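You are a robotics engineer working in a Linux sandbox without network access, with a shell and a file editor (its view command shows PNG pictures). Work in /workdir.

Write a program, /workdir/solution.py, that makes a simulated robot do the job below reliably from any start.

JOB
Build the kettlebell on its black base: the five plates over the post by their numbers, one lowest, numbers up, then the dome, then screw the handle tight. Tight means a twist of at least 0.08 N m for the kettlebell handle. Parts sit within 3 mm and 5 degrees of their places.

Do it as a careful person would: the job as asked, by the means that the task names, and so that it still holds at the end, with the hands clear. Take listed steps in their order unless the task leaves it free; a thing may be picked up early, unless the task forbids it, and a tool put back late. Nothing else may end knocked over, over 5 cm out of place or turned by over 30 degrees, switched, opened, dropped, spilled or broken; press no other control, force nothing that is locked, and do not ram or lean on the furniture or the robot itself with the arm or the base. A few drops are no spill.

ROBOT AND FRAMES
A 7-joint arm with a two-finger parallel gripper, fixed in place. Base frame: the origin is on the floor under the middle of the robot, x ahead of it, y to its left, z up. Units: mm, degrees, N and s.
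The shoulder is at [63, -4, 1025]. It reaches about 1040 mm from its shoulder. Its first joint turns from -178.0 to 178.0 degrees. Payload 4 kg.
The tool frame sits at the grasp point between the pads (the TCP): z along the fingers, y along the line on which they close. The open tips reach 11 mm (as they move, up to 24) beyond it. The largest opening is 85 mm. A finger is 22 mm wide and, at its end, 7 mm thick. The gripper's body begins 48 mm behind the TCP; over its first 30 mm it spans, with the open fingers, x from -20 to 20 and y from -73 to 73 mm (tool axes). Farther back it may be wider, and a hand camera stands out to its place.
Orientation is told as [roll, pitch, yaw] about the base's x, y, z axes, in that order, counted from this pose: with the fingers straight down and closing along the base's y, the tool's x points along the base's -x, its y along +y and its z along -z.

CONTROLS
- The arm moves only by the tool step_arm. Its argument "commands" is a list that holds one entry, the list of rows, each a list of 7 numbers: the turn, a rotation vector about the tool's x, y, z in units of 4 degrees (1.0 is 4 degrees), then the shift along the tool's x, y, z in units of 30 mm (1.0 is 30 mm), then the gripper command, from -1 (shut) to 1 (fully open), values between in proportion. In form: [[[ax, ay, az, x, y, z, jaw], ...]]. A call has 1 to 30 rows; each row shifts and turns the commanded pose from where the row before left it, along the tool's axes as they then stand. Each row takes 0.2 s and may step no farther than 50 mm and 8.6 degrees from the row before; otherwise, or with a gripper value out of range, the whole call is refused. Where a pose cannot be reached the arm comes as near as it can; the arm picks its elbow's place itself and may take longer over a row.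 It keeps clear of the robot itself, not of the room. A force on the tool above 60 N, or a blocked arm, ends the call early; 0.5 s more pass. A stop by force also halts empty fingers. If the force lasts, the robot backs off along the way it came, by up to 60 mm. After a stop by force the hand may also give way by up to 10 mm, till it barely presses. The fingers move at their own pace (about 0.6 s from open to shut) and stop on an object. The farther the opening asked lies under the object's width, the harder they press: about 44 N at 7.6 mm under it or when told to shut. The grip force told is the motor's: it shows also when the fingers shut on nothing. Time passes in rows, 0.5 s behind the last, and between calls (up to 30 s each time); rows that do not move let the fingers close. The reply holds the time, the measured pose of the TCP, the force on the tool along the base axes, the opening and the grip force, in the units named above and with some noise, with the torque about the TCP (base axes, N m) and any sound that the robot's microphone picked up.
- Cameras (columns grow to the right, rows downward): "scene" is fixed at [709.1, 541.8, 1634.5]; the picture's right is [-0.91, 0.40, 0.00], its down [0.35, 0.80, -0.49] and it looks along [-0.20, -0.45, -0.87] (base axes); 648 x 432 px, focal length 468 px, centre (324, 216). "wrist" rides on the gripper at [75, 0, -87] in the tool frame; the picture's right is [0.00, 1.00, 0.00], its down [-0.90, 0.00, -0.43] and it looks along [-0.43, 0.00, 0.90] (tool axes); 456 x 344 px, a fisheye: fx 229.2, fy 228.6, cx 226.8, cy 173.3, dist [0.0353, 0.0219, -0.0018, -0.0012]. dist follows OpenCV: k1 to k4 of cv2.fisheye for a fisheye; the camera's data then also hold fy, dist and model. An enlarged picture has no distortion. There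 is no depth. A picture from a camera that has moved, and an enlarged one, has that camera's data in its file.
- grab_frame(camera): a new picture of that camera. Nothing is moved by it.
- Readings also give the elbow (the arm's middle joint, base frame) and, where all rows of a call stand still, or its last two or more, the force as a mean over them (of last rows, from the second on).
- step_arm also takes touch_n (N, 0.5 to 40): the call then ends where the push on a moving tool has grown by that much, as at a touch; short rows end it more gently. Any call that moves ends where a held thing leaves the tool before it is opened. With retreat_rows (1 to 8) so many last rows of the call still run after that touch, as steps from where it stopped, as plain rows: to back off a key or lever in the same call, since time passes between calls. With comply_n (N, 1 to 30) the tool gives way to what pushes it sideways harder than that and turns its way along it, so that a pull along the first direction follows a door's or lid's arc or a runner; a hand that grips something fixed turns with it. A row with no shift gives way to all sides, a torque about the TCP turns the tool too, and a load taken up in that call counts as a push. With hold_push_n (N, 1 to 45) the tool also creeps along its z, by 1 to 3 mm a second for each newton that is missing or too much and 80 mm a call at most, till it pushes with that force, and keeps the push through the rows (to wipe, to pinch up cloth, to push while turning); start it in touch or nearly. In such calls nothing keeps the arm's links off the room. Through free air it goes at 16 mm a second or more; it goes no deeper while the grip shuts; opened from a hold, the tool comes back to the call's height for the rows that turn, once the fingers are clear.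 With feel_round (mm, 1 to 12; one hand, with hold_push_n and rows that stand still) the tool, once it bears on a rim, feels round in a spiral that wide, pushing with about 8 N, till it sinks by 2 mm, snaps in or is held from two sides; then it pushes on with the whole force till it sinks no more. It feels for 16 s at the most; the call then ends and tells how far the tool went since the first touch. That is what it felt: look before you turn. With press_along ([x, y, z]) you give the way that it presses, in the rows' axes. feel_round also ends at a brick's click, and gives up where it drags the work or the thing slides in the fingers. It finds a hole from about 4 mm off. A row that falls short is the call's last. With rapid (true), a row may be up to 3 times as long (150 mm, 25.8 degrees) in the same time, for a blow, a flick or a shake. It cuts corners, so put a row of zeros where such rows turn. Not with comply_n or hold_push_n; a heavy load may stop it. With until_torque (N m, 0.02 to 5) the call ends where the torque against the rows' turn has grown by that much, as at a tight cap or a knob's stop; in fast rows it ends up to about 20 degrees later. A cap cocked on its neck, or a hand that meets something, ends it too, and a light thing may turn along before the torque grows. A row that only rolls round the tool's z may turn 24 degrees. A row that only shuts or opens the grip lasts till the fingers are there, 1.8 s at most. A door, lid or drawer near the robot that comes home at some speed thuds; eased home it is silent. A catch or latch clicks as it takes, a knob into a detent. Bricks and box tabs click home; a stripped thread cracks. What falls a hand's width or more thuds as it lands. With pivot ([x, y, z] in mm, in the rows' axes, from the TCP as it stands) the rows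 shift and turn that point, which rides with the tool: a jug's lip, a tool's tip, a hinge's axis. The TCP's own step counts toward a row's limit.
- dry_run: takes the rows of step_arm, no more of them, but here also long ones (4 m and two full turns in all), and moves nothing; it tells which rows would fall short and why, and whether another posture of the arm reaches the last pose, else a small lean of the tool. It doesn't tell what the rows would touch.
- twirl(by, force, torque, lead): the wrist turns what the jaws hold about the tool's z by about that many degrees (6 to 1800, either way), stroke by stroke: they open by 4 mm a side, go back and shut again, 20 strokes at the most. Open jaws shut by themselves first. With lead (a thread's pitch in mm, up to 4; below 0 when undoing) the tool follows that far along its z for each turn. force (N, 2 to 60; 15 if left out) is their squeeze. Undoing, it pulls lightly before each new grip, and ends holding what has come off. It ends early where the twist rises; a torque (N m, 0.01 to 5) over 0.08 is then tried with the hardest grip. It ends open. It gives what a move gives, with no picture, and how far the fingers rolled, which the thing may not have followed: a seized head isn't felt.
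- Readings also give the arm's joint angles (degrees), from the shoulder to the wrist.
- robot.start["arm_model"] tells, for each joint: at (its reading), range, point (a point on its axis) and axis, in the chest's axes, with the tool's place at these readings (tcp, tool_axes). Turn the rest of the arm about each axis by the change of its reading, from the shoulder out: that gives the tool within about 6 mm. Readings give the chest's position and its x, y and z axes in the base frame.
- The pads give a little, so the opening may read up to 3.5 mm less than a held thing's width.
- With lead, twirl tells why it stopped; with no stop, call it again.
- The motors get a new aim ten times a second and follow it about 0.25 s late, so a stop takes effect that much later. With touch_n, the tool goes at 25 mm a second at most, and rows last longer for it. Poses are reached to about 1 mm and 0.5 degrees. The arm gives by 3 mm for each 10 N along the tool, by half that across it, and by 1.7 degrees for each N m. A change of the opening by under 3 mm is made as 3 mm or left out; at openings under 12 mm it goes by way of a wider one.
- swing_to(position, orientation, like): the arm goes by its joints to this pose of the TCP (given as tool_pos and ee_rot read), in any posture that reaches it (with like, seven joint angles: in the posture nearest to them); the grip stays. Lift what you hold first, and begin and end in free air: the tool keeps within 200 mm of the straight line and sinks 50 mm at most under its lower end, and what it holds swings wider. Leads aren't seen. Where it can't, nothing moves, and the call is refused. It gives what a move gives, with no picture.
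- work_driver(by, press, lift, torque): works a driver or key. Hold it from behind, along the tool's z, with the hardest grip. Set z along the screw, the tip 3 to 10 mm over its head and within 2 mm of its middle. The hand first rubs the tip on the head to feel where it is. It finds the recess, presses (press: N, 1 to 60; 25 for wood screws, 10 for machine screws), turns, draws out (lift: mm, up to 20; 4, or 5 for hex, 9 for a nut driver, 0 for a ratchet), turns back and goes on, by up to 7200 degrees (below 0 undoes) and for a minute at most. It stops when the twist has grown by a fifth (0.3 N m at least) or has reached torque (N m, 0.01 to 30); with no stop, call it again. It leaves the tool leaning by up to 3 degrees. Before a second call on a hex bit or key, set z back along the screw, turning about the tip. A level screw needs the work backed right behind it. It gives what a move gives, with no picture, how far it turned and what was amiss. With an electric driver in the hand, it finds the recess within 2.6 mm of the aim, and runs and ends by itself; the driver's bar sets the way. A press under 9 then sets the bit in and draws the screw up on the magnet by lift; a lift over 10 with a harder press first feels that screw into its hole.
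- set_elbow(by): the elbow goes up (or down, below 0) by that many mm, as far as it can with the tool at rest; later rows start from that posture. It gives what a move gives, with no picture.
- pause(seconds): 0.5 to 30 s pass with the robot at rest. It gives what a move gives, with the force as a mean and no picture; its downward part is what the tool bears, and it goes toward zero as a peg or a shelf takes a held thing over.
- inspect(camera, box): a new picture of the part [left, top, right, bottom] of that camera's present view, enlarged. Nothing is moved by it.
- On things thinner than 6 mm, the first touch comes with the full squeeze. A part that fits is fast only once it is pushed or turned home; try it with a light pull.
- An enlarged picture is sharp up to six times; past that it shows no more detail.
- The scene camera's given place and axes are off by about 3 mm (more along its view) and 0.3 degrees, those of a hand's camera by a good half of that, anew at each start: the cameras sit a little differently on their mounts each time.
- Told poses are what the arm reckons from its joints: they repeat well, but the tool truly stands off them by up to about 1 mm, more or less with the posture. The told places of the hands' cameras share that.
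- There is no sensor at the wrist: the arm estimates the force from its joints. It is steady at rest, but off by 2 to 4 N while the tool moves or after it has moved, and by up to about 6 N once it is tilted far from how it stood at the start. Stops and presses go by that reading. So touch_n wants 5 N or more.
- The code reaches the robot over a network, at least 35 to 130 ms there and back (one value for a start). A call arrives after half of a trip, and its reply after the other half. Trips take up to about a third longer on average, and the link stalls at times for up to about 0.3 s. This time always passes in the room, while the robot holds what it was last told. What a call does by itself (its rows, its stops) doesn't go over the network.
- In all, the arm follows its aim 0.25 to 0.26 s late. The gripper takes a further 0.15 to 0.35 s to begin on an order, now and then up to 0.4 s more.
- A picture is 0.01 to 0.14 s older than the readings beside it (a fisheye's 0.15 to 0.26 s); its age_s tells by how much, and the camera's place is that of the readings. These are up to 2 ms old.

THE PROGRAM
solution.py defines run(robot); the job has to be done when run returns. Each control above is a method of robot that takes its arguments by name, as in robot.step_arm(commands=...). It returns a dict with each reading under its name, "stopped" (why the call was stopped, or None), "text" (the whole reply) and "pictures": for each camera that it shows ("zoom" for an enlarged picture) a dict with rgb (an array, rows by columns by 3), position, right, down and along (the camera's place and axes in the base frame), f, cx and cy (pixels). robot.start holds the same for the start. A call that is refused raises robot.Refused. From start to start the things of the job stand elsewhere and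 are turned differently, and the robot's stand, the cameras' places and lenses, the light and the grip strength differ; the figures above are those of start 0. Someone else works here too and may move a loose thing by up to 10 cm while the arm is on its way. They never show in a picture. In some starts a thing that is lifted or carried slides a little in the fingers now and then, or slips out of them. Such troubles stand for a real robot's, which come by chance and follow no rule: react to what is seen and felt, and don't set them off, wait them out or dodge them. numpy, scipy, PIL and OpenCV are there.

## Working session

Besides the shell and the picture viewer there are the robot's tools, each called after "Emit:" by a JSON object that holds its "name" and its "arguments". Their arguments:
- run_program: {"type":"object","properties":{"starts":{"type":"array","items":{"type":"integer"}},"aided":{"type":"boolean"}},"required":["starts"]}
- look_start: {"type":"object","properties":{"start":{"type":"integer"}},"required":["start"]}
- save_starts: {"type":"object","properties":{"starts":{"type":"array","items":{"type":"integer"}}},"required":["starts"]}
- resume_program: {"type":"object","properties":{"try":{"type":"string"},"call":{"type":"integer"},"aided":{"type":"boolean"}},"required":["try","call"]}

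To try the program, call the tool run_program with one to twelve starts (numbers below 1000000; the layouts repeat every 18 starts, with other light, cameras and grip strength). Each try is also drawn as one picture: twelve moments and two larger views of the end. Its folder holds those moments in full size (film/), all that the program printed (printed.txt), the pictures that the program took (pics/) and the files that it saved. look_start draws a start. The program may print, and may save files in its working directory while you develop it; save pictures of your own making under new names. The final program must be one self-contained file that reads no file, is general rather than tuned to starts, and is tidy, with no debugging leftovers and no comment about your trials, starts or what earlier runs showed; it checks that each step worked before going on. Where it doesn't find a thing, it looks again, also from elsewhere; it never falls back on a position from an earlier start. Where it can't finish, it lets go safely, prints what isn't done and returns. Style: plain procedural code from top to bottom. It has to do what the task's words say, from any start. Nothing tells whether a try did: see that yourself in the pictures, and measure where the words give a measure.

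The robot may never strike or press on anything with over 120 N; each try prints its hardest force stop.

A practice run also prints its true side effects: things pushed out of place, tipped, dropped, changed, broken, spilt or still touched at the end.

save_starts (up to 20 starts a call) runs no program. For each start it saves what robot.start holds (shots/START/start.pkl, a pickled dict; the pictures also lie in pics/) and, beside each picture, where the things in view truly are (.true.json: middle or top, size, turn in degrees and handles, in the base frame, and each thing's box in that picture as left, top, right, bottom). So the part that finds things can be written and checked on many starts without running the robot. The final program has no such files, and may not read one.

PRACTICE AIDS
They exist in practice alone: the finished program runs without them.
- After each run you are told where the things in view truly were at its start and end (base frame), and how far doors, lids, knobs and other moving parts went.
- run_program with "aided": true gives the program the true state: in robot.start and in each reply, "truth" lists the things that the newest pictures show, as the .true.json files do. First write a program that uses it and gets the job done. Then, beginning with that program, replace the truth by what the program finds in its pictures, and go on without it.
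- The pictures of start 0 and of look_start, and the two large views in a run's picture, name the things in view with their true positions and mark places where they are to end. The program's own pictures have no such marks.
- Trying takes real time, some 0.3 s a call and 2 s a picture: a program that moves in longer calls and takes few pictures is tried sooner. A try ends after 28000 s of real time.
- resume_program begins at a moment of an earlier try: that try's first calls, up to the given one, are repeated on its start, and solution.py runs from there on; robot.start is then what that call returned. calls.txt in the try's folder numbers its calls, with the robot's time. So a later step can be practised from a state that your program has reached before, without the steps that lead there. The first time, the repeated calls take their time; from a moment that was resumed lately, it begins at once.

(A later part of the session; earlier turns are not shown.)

View /workdir/pics/m1.png

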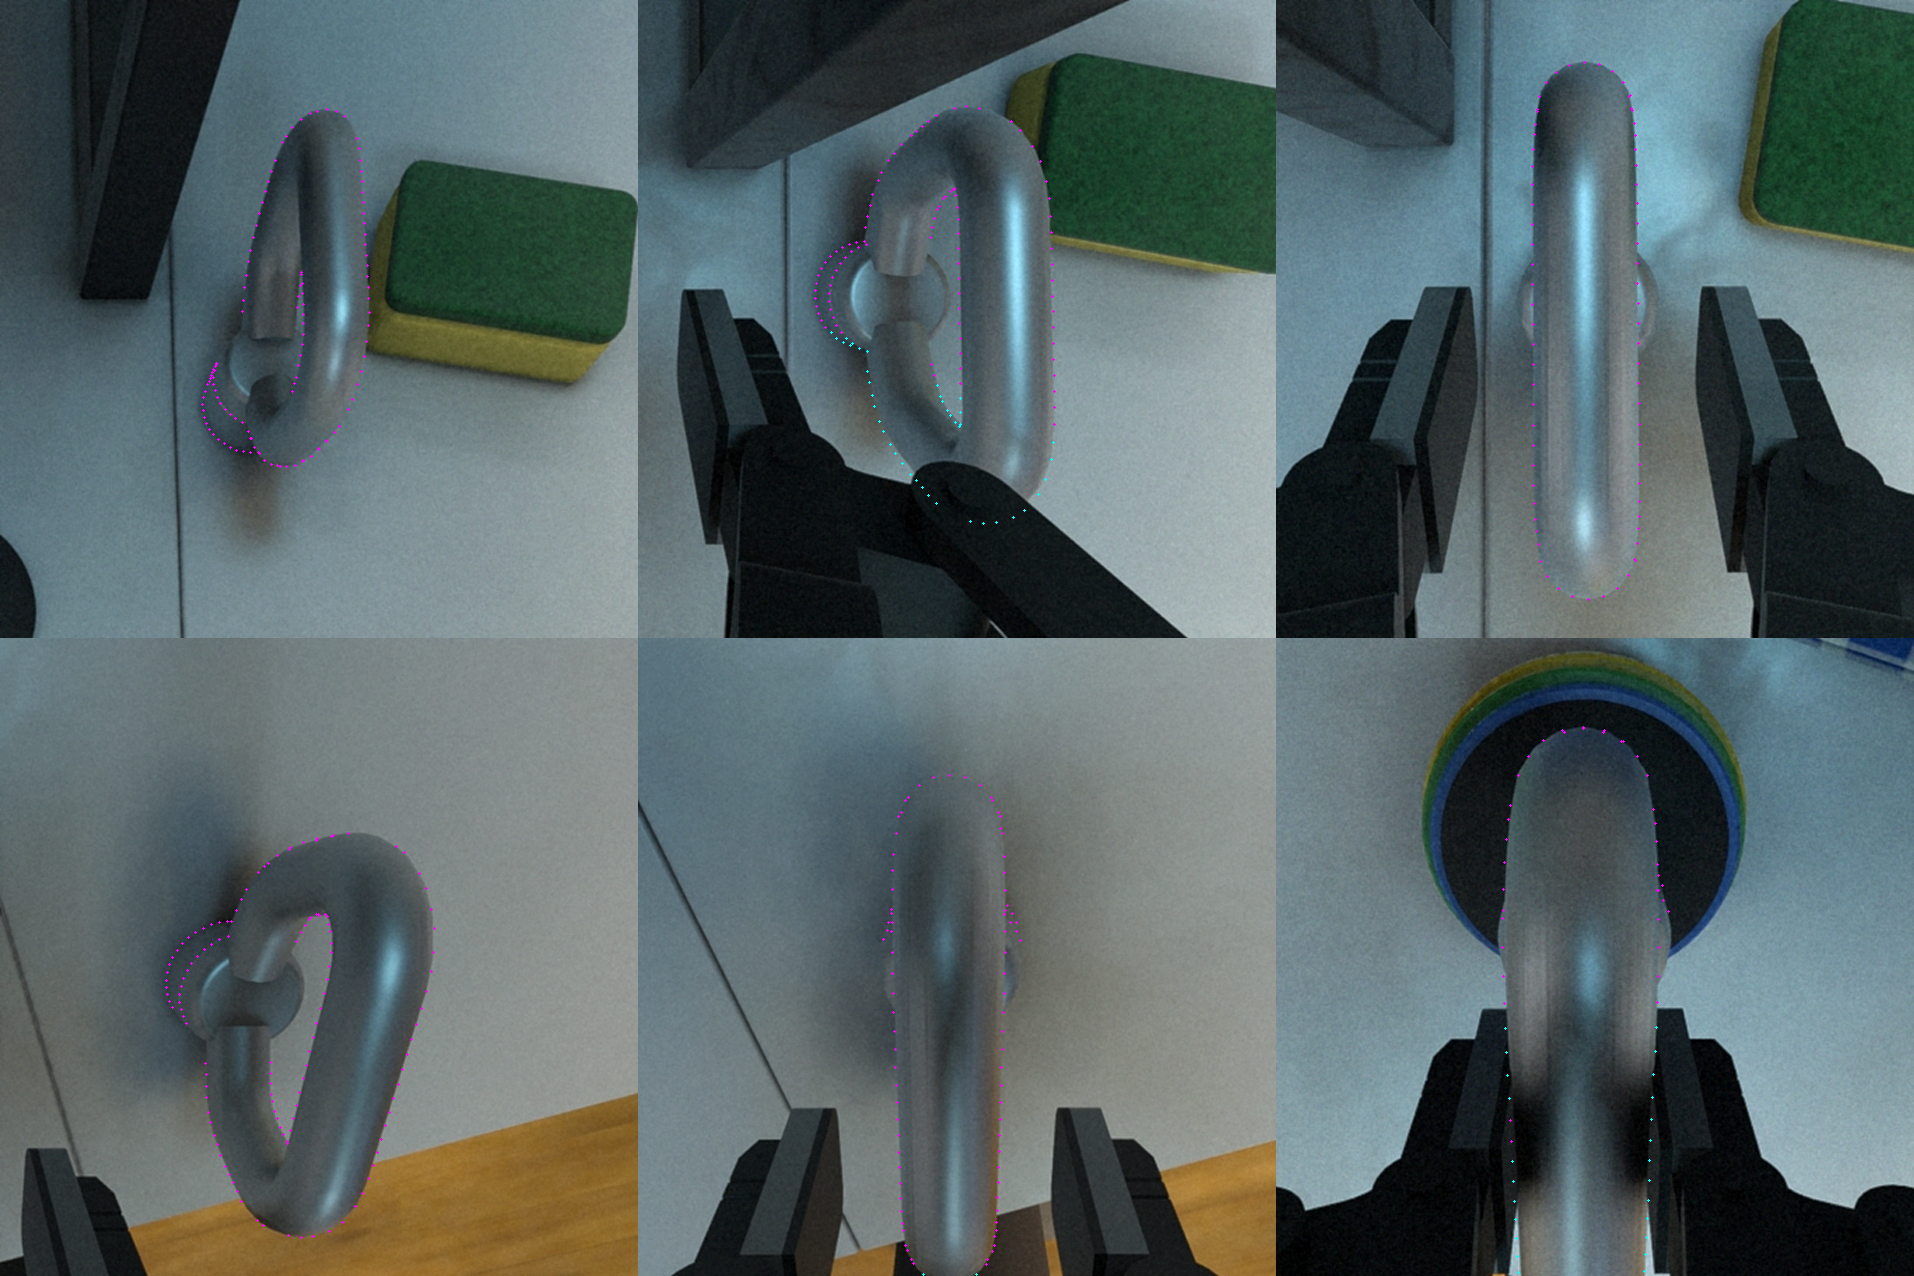

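```bash
cd /workdir && wc dev/see.py dev/act.py dev/log.py && cat dev/see.py
```

```text
  384  2511 18654 dev/see.py
  719  3868 32693 dev/act.py
   26   185  1596 dev/log.py
 1129  6564 52943 total
"""Build the kettlebell: plates 1 to 5 over the post, then the dome, then the handle, screwed tight.

Units are mm, degrees and N. A pose is a 4 x 4 matrix. A part's origin is the middle of its underside
(for the handle: of its hub's face), its z runs along the hole, and its x through the windows or along the bar.
"""
from functools import lru_cache
from types import SimpleNamespace

import cv2
import numpy as np
from scipy.ndimage import median_filter
from scipy.spatial.transform import Rotation

COUNTER = 760.0
PLATE_RADIUS = {1: 51.6, 2: 54.7, 3: 55.7, 4: 53.7, 5: 49.6}
PLATE_HEIGHT, BASE_HEIGHT, DOME_HEIGHT, POST_HEIGHT = 10.0, 22.0, 26.0, 113.0
BAR_HEIGHT, TUBE_RADIUS = 92.5, 10.6
LYING_TILT, LYING_HUB_HEIGHT = 97.8, 23.1
HANDLE_LINE = [(22, 26.2), (28, 29), (35.5, 33.8), (41, 41.2), (44.8, 50), (49.2, 71.2), (46.8, 80), (41.5, 87),
               (35, 91), (27, BAR_HEIGHT), (0, BAR_HEIGHT)]
DIGIT_STROKES = {
    1: [(-7, 24.5), (0.5, 20), (0.5, 42), (-7, 42), (7, 42)],
    2: [(-6.5, 25), (-4, 21), (0, 20), (4, 21.5), (6, 25.5), (4, 30), (-4, 36.5), (-6.5, 42), (7, 42)],
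    3: [(-6.5, 24.5), (-4, 21), (0, 20), (4, 21), (5.5, 25), (3.5, 29), (-2, 30.5), (4, 32), (6, 36.5), (4, 40.5),
        (0, 42), (-4.5, 41), (-7, 37)],
    4: [(4, 42.5), (4, 20), (2, 20.5), (-8.5, 37), (8, 37)],
    5: [(6, 20), (-5, 20), (-5.5, 30.5), (0, 28.5), (4.5, 30), (6.5, 35), (4.5, 40), (0, 42), (-4.5, 41), (-7, 37.5)],
}
X, Y, Z = np.eye(3)


# ---------------------------------------------------------------- geometry

def wrap(angle):
    return (angle + 180) % 360 - 180


def unit(v):
    return v / (np.linalg.norm(v, axis=-1, keepdims=True) + 1e-12)


def direction(angle):
    return np.array([np.cos(np.radians(angle)), np.sin(np.radians(angle)), 0.0])


def bearing(v):
    return float(np.degrees(np.arctan2(v[1], v[0])))


def turn(axis, angle):
    return Rotation.from_rotvec(np.radians(angle) * np.asarray(axis, float)).as_matrix()


def pose_of(position, axes=np.eye(3)):
    pose = np.eye(4)
    pose[:3, :3], pose[:3, 3] = axes, position
    return pose


def place(pose, points):
    return np.asarray(points, float) @ pose[:3, :3].T + pose[:3, 3]


def shifted(pose, shift):
    return pose_of(pose[:3, 3] + shift, pose[:3, :3])


def at_height(pose, height):
    return pose_of([pose[0, 3], pose[1, 3], height], pose[:3, :3])


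def tilt_of(pose):
    return float(np.degrees(np.arccos(np.clip(pose[2, 2], -1, 1))))


# ---------------------------------------------------------------- outlines of the parts

def arc(radius, height, first=0, last=360):
    return [radius * direction(a) + height * Z for a in np.linspace(first, last, 61)]


def edge(line, tube=0.0, wall=0.0, gap=4.0):
    """Rows of point, tangent, tube radius and wall height along a line that has the material on its left."""
    line = np.asarray(line, float)
    run = np.r_[0, np.cumsum(np.linalg.norm(np.diff(line, axis=0), axis=1))]
    marks = np.linspace(0, run[-1], max(2, round(run[-1] / gap)) + 1)
    ends = np.stack([np.interp(marks, run, line[:, k]) for k in range(3)], 1)
    rows = np.c_[(ends[1:] + ends[:-1]) / 2, unit(np.diff(ends, axis=0)), np.tile([tube, wall], (len(marks) - 1, 1))]
    return np.r_[rows, rows * [1, 1, 1, 1, 1, 1, -1, 1]] if tube else rows


@lru_cache
def shape_of(name):
    if name in PLATE_RADIUS:
        parts = [edge(arc(PLATE_RADIUS[name], 9.3), wall=8.6), edge(arc(6.6, 8.5, 360, 0), wall=7)]
        for a in (0, 180):
            parts += [edge(arc(39, 10, a + 36, a - 36), wall=10), edge(arc(17, 10, a - 34, a + 34), wall=10),
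                      edge([r * direction(a - 41) + 10 * Z for r in (36, 20)], wall=10),
                      edge([r * direction(a + 41) + 10 * Z for r in (20, 36)], wall=10)]
    elif name == 'dome':
        parts = [edge(arc(46, 1)), edge(arc(6.7, DOME_HEIGHT, 360, 0), wall=DOME_HEIGHT, gap=2)]
    elif name == 'base':
        parts = [edge(arc(48, BASE_HEIGHT))]
    else:
        ring = [(x, 0, z) for x, z in HANDLE_LINE] + [(-x, 0, z) for x, z in HANDLE_LINE[-2::-1]]
        parts = [edge(ring, tube=TUBE_RADIUS), edge([(0, 0, 1), (0, 0, 16)], tube=21, gap=2),
                 edge(arc(21, 0), gap=3), edge(arc(21, 17), gap=3)]
    return np.vstack(parts)


def spine_of(pose):
    """Points along the middle of the handle's tube."""
    shape = shape_of('handle')
    return place(pose, shape[shape[:, 6] == TUBE_RADIUS, :3])


def behind_tube(spine, eye, points, radius):
    """Which points are seen in line with the handle's tube."""
    reach = spine - eye
    return np.max((unit(points - eye) @ reach.T) ** 2 - np.sum(reach ** 2, 1), axis=-1) > -radius ** 2


def outline(name, pose, eye, girth=1.0):
    """The points of a part's outline as seen from the eye, their tangents and their normals across the view."""
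    shape = shape_of(name)
    points, along, up = place(pose, shape[:, :3]), shape[:, 3:6] @ pose[:3, :3].T, pose[:3, 2]
    view = unit(points - eye)
    facing = np.sum(np.cross(along, up) * view, 1)
    across = np.cross(along, view)
    seen = np.linalg.norm(across, axis=1) > 0.5
    across = unit(across)
    rim = points + girth * shape[:, 6:7] * across - np.outer(shape[:, 7] * (facing < 0), up)
    if name != 'handle':
        return rim[seen], along[seen], across[seen]
    ends = ~seen & (shape[:, 6] == TUBE_RADIUS)
    seen &= (shape[:, 6] != 0) | (facing < 0) | ((shape[:, 2] == 0) & (view @ up > 0))
    rim, along, across = [rim[seen]], [along[seen]], [across[seen]]
    for point, sight in zip(points[ends][::2], view[ends][::2]):
        first = unit(np.cross(sight, pose[:3, 1]))
        spokes = np.array(arc(1, 0))[::3, :2] @ [first, np.cross(sight, first)]
        rim.append(point + girth * TUBE_RADIUS * spokes)
        along.append(np.cross(sight, spokes))
        across.append(spokes)
    rim, along, across = np.vstack(rim), np.vstack(along), np.vstack(across)
    seen = ~behind_tube(spine_of(pose), eye, rim, girth * TUBE_RADIUS - 0.4)
    return rim[seen], along[seen], across[seen]


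# ---------------------------------------------------------------- pictures

def project(cam, points):
    d = np.asarray(points, float) - cam['position']
    x, y, z = d @ cam['right'], d @ cam['down'], d @ cam['along']
    if cam.get('model') == 'fisheye':
        r = np.hypot(x, y) + 1e-9
        angle = np.arctan2(r, z)
        scale = angle * np.polyval([*cam['dist'][::-1], 1], angle ** 2) / r
    else:
        scale = 1 / np.maximum(z, 1e-3)
    return np.stack([cam['f'] * x * scale + cam['cx'], cam.get('fy', cam['f']) * y * scale + cam['cy']], -1)


def in_view(cam, points):
    """Which points lie inside the picture and are not behind the gripper."""
    uv = project(cam, points)
    inside = np.all((uv > 2) & (uv < np.array(cam['rgb'].shape[1::-1]) - 3), axis=-1)
    to_tool = np.linalg.inv(cam['tool'])
    eye, local = place(to_tool, cam['position']), place(to_tool, points)
    for x in (13, -13):
        share = (eye[0] - x) / np.maximum(eye[0] - local[..., 0], 1e-3)
        y, z = (eye[k] + share * (local[..., k] - eye[k]) for k in (1, 2))
        finger = (np.abs(y) > cam['width'] / 2 - 2) & (np.abs(y) < cam['width'] / 2 + 16 + np.maximum(0, 10 - z))
        inside &= ~((share < 1.1) & ((finger & (z < 27)) | (z < -52)))
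    if 'tube' in cam:
        inside &= ~behind_tube(cam['tube'], cam['position'], points, TUBE_RADIUS + 3)
    return inside


def colours(cam, points):
    """The logarithm of the picture's colours at a grid of points in space."""
    uv = project(cam, points).astype(np.float32)
    return cv2.remap(cam['log'], uv[..., 0], uv[..., 1], cv2.INTER_LINEAR, borderMode=cv2.BORDER_REPLICATE)


def edge_field(cam, name, corner, far_corner):
    """The directions of edges on a level plane in 1 mm cells, as complex numbers of twice their angle."""
    gx, gy = np.meshgrid(np.arange(corner[0], far_corner[0]), np.arange(corner[1], far_corner[1]))
    plane = np.dstack([gx, gy, np.full(gx.shape, corner[2])])
    flat, valid = cv2.GaussianBlur(colours(cam, plane), (0, 0), 0.8), in_view(cam, plane)
    if not valid.any():
        return np.zeros(gx.shape, np.complex64)
    field = np.sum((np.gradient(flat, axis=1) + 1j * np.gradient(flat, axis=0)) ** 2, 2)
    field = field / (np.abs(field) + 12 * np.median(np.abs(field[valid])) + 1e-9)
    if name == 'handle':
        contrast = flat - np.median(flat[valid], axis=0)
        other = (np.ptp(contrast, axis=2) > 0.45) | (contrast.mean(2) < -1.0)
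        valid &= cv2.dilate(other.astype(np.uint8), np.ones((9, 9))) == 0
    field = cv2.GaussianBlur(np.dstack([field.real, field.imag]) * valid[..., None], (0, 0), 2.2)
    return field @ np.array([1, -1j], np.complex64)


def rough_poses(cam, name, rests, low, high):
    """Scores and poses, best first, of a part with its middle between two corners, judged by the run of edges."""
    eye, corner = cam['position'], np.array([low[0] - 100, low[1] - 100, middle_of(name, rests[0])[2]])
    field = edge_field(cam, name, corner, np.add(high, 100))
    xs, ys = np.arange(low[0], high[0], 4.0), np.arange(low[1], high[1], 4.0)
    centre, found = np.array([xs.mean(), ys.mean(), 0]), []
    for rest in rests:
        span = 360 if tilt_of(rest) > 1 else 1 if name in ('base', 'dome') else 180
        rest = shifted(rest, -middle_of(name, rest) * [1, 1, 0])
        poses = [pose_of(centre, turn(Z, yaw)) @ rest for yaw in range(0, span, 10)]
        scores = np.zeros((len(poses), len(ys), len(xs)), np.float32)
        for score, pose in zip(scores, poses):
            lines = [outline(name, pose, eye, girth) for girth in ((1, 0.3) if name == 'handle' else (1,))]
            lines = np.vstack([np.c_[points - centre, tangents] for points, tangents, _ in lines])
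            for x, y, z, tx, ty, tz in lines[np.linspace(0, len(lines) - 1, 80).astype(int)]:
                scale = (eye[2] - corner[2]) / (eye[2] - z)
                dx, dy = xs[None] + x - eye[0], ys[:, None] + y - eye[1]
                normal = 1j * tx - ty + ((1j * dx - dy) * tz / (eye[2] - z) if abs(tz) > 0.3 else 0)
                col = np.clip(eye[0] + scale * dx - corner[0] + 0.5, 0, field.shape[1] - 1).astype(int)
                row = np.clip(eye[1] + scale * dy - corner[1] + 0.5, 0, field.shape[0] - 1).astype(int)
                score += (field[row, col] * (normal / (np.abs(normal) + 1e-6)) ** 2).real / 80
        for _ in range(6):
            k, j, i = np.unravel_index(np.argmax(scores), scores.shape)
            found.append((scores[k, j, i], shifted(poses[k], [xs[i], ys[j], 0] - centre)))
            scores[:, np.hypot(xs[None] - xs[i], ys[:, None] - ys[j]) < 12] = -np.inf
    return sorted(found, key=lambda lead: -lead[0])


def edge_strengths(cam, points, along, across, span):
    """Offsets across an outline, and how surely a sharp edge runs along it at each offset (0 to 1)."""
    pixel = np.median(np.linalg.norm(points - cam['position'], axis=1)) / cam['f']
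    offsets = np.arange(-span - 5 * pixel, span + 5 * pixel, 0.5 * pixel)
    line = points[:, None] + offsets[:, None] * across[:, None]
    strips = np.array([colours(cam, line + t * along[:, None]) for t in np.linspace(-2.2, 2.2, 7)])
    slope = np.gradient(strips.mean(0), 0.5 * pixel, axis=1)
    strength = np.linalg.norm(slope - median_filter(slope, (1, 25, 1), mode='nearest'), axis=2)
    slant = np.linalg.norm(strips[4:].mean(0) - strips[:3].mean(0), axis=2) / 2.9
    peak = (strength > np.roll(strength, 1, 1)) & (strength >= np.roll(strength, -1, 1))
    floor = 5 * np.percentile(strength, 40) + 1e-6
    return offsets, peak * strength ** 2 / (strength ** 2 + (1.5 * slant) ** 2 + floor ** 2), max(1.0, 1.2 * pixel)


def fit(cams, name, pose, rise=0.0, lean=0.0, start=4.0):
    """Draw a pose onto the edges in the pictures; returns it and the share of its outline that lies on edges.

    rise (mm) and lean (degrees) tell how far its height and its tilt may be in doubt.
    """
    first, share = pose, 0.0
    doubt = np.array([30, 30, rise, *np.radians([lean, lean, 30])]) + 1e-5
    for spread in [start, start, 0.7 * start, 0.5 * start, 0.35 * start, 0.9, 0.7, 0.5, 0.5]:
        rows, gaps, weights, hits = [], [], [], []
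        for cam in cams:
            points, along, across = outline(name, pose, cam['position'])
            seen = in_view(cam, points)
            if seen.mean() < 0.25:
                return pose, 0.0
            offsets, strength, slack = edge_strengths(cam, points[seen], along[seen], across[seen], 2.5 * spread + 2)
            pull = strength ** 2 * np.exp(-0.5 * (offsets / spread) ** 2)
            total = pull.sum(1)
            gaps.append(pull @ offsets / (total + 1e-9))
            weights.append(total / (total + 0.1))
            hits.append(np.max(strength * (np.abs(offsets) < slack), axis=1))
            rows.append(np.c_[across, np.cross(points - pose[:3, 3], across)][seen])
        rows, gaps, weights = np.vstack(rows), np.concatenate(gaps), np.concatenate(weights)
        share = float(np.mean(np.concatenate(hits)))
        moved = np.r_[pose[:3, 3] - first[:3, 3], Rotation.from_matrix(pose[:3, :3] @ first[:3, :3].T).as_rotvec()]
        prior = spread ** 2 / doubt ** 2
        change = np.linalg.solve((rows.T * weights) @ rows + np.diag(prior), rows.T @ (weights * gaps) - prior * moved)
        pose = pose_of(pose[:3, 3] + change[:3], Rotation.from_rotvec(change[3:]).as_matrix() @ pose[:3, :3])
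    return pose, share


def read_number(cam, pose):
    """The number printed on a plate, or None."""
    x, y = np.meshgrid(np.arange(-12, 12.1, 0.5), np.arange(16, 46.1, 0.5))
    face = sum(colours(cam, place(pose, np.dstack([side * x, -side * y, np.full(x.shape, PLATE_HEIGHT)])))
               for side in (1, -1)).sum(2)
    match = {}
    for number, strokes in DIGIT_STROKES.items():
        drawn = cv2.polylines(np.zeros(x.shape, np.float32), [np.int32((np.array(strokes) + [12, -16]) * 2)], False, 1, 7)
        match[number] = np.abs(cv2.matchTemplate(face, cv2.GaussianBlur(drawn, (0, 0), 1.5)[2:-2, 2:-2], cv2.TM_CCOEFF_NORMED)).max()
    number = max(match, key=match.get)
    return number if match[number] > 0.7 else None


def resting(name, height=COUNTER):
    """The ways in which a part may rest on a level top."""
    if name == 'handle':
        return [pose_of((height + LYING_HUB_HEIGHT) * Z, turn(X, LYING_TILT)), pose_of(height * Z)]
    return [pose_of(height * Z)]


def propped(name):
    """Ways in which a fallen part may lean on something, with its lowest point on the counter."""
    shape, poses = shape_of(name), []
    for tilt in (14, 30, 46):
        for spin in {'dome': [0], 'handle': range(0, 360, 24)}.get(name, range(0, 180, 20)):
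            pose = pose_of(np.zeros(3), turn(X, tilt) @ turn(Z, spin)) @ resting(name, 0)[0]
            lowest = np.min(place(pose, shape[:, :3] - shape[:, 7:] * Z)[:, 2] - np.abs(shape[:, 6]))
            poses.append(shifted(pose, (COUNTER - lowest) * Z))
    return poses


def rotation_between(a, b):
    return turn(unit(np.cross(a, b)), np.degrees(np.arccos(np.clip(a @ b, -1, 1))))


def levelled(name, pose):
    """The nearest pose in which a part rests level on the counter."""
    ways = resting(name)
    if name == 'handle':
        ways.append(ways[0] @ pose_of(np.zeros(3), turn(Z, 180)))
    rest = max(ways, key=lambda way: way[2, :3] @ pose[2, :3])
    level = pose_of(rest[:3, 3], rotation_between(pose[:3, :3] @ rest[2, :3], Z) @ pose[:3, :3])
    return shifted(level, (middle_of(name, pose) - middle_of(name, level)) * [1, 1, 0])


def lies_level(name, pose):
    level = levelled(name, pose)
    return level[2, :3] @ pose[2, :3] > np.cos(np.radians(5)) and abs(level[2, 3] - pose[2, 3]) < 5


def middle_of(name, pose):
    return place(pose, (50 if name == 'handle' else 5) * Z)


def looks_right(cam, name, pose):
    """Whether the surface inside a fitted outline is that of the part."""
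    if name in PLATE_RADIUS:
        return read_number(cam, pose) == name
    middle = middle_of(name, pose)
    ring = np.array(arc(75, 0)) + [middle[0], middle[1], COUNTER]
    body = [(x, 0, z) for x, z in HANDLE_LINE] + [(-x, 0, z) for x, z in HANDLE_LINE] if name == 'handle' else \
        arc(36, BASE_HEIGHT if name == 'base' else 6)
    body = place(pose, body)
    body, ring = body[in_view(cam, body)], ring[in_view(cam, ring)]
    if len(body) < 4 or len(ring) < 4:
        return False
    body, ring = colours(cam, body[None])[0], colours(cam, ring[None])[0]
    contrast = body - np.percentile(ring, 70, axis=0)
    dark, coloured = np.mean(contrast.mean(1) < -0.55), np.mean(np.ptp(contrast, axis=1) > 0.4)
    return coloured < 0.25 and (dark < 0.4 if name == 'handle' else dark > 0.7)


def spot(cam, name, rests, low, high, loose=False):
    """The best fit of a part between two corners in one picture, and its share; (None, 0) if it isn't there."""
    best = None, 0.0
    for _, pose in rough_poses(cam, name, rests, low, high)[:10 if loose else 6]:
        pose, share = fit([cam], name, pose, rise=8 if loose else 0.3, lean=8 * loose)
        if share > best[1] and looks_right(cam, name, pose):
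            best = pose, share
        if best[1] > 0.8:
            break
    return best


def find_tip(cam, middle, held=None):
    """The middle of the post's bright tip near a point at its height, or None.

    With held (name and pose of a part in the hand) it is sought through that part's hole.
    """
    x, y = np.meshgrid(*[np.arange(-20, 20.1, 0.25)] * 2)
    points = middle + np.dstack([x, y, 0 * x])
    window = np.hypot(x, y) < 8.5
    if held:
        to_part = np.linalg.inv(held[1])
        eye, local = place(to_part, cam['position']), place(to_part, points)
        window = np.ones(x.shape, bool)
        for level in (0, DOME_HEIGHT) if held[0] == 'dome' else (1.5, 8.5):
            crossing = eye + (local - eye) * ((level - eye[2]) / (local[..., 2:] - eye[2]))
            window &= np.linalg.norm(crossing[..., :2], axis=2) < 6.3
    if window.sum() < 600:
        return None
    shine = np.exp(colours(cam, points).min(2))
    shine = (shine - shine[window].mean()) * window
    disc = (np.hypot(x, y) < 5.1)[60:-60, 60:-60].astype(np.float32)
    overlap = cv2.filter2D(window.astype(np.float32), -1, disc).clip(0, window.sum())
    match = cv2.filter2D(shine.astype(np.float32), -1, disc) / np.sqrt(
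        (overlap * (1 - overlap / window.sum()) + 1) * np.sum(shine ** 2) + 1e-9)
    match[overlap < 150] = 0
    best = np.unravel_index(np.argmax(match), match.shape)
    note('tip', round(float(match[best]), 2))
    return points[best] if match[best] > 0.7 else None
```

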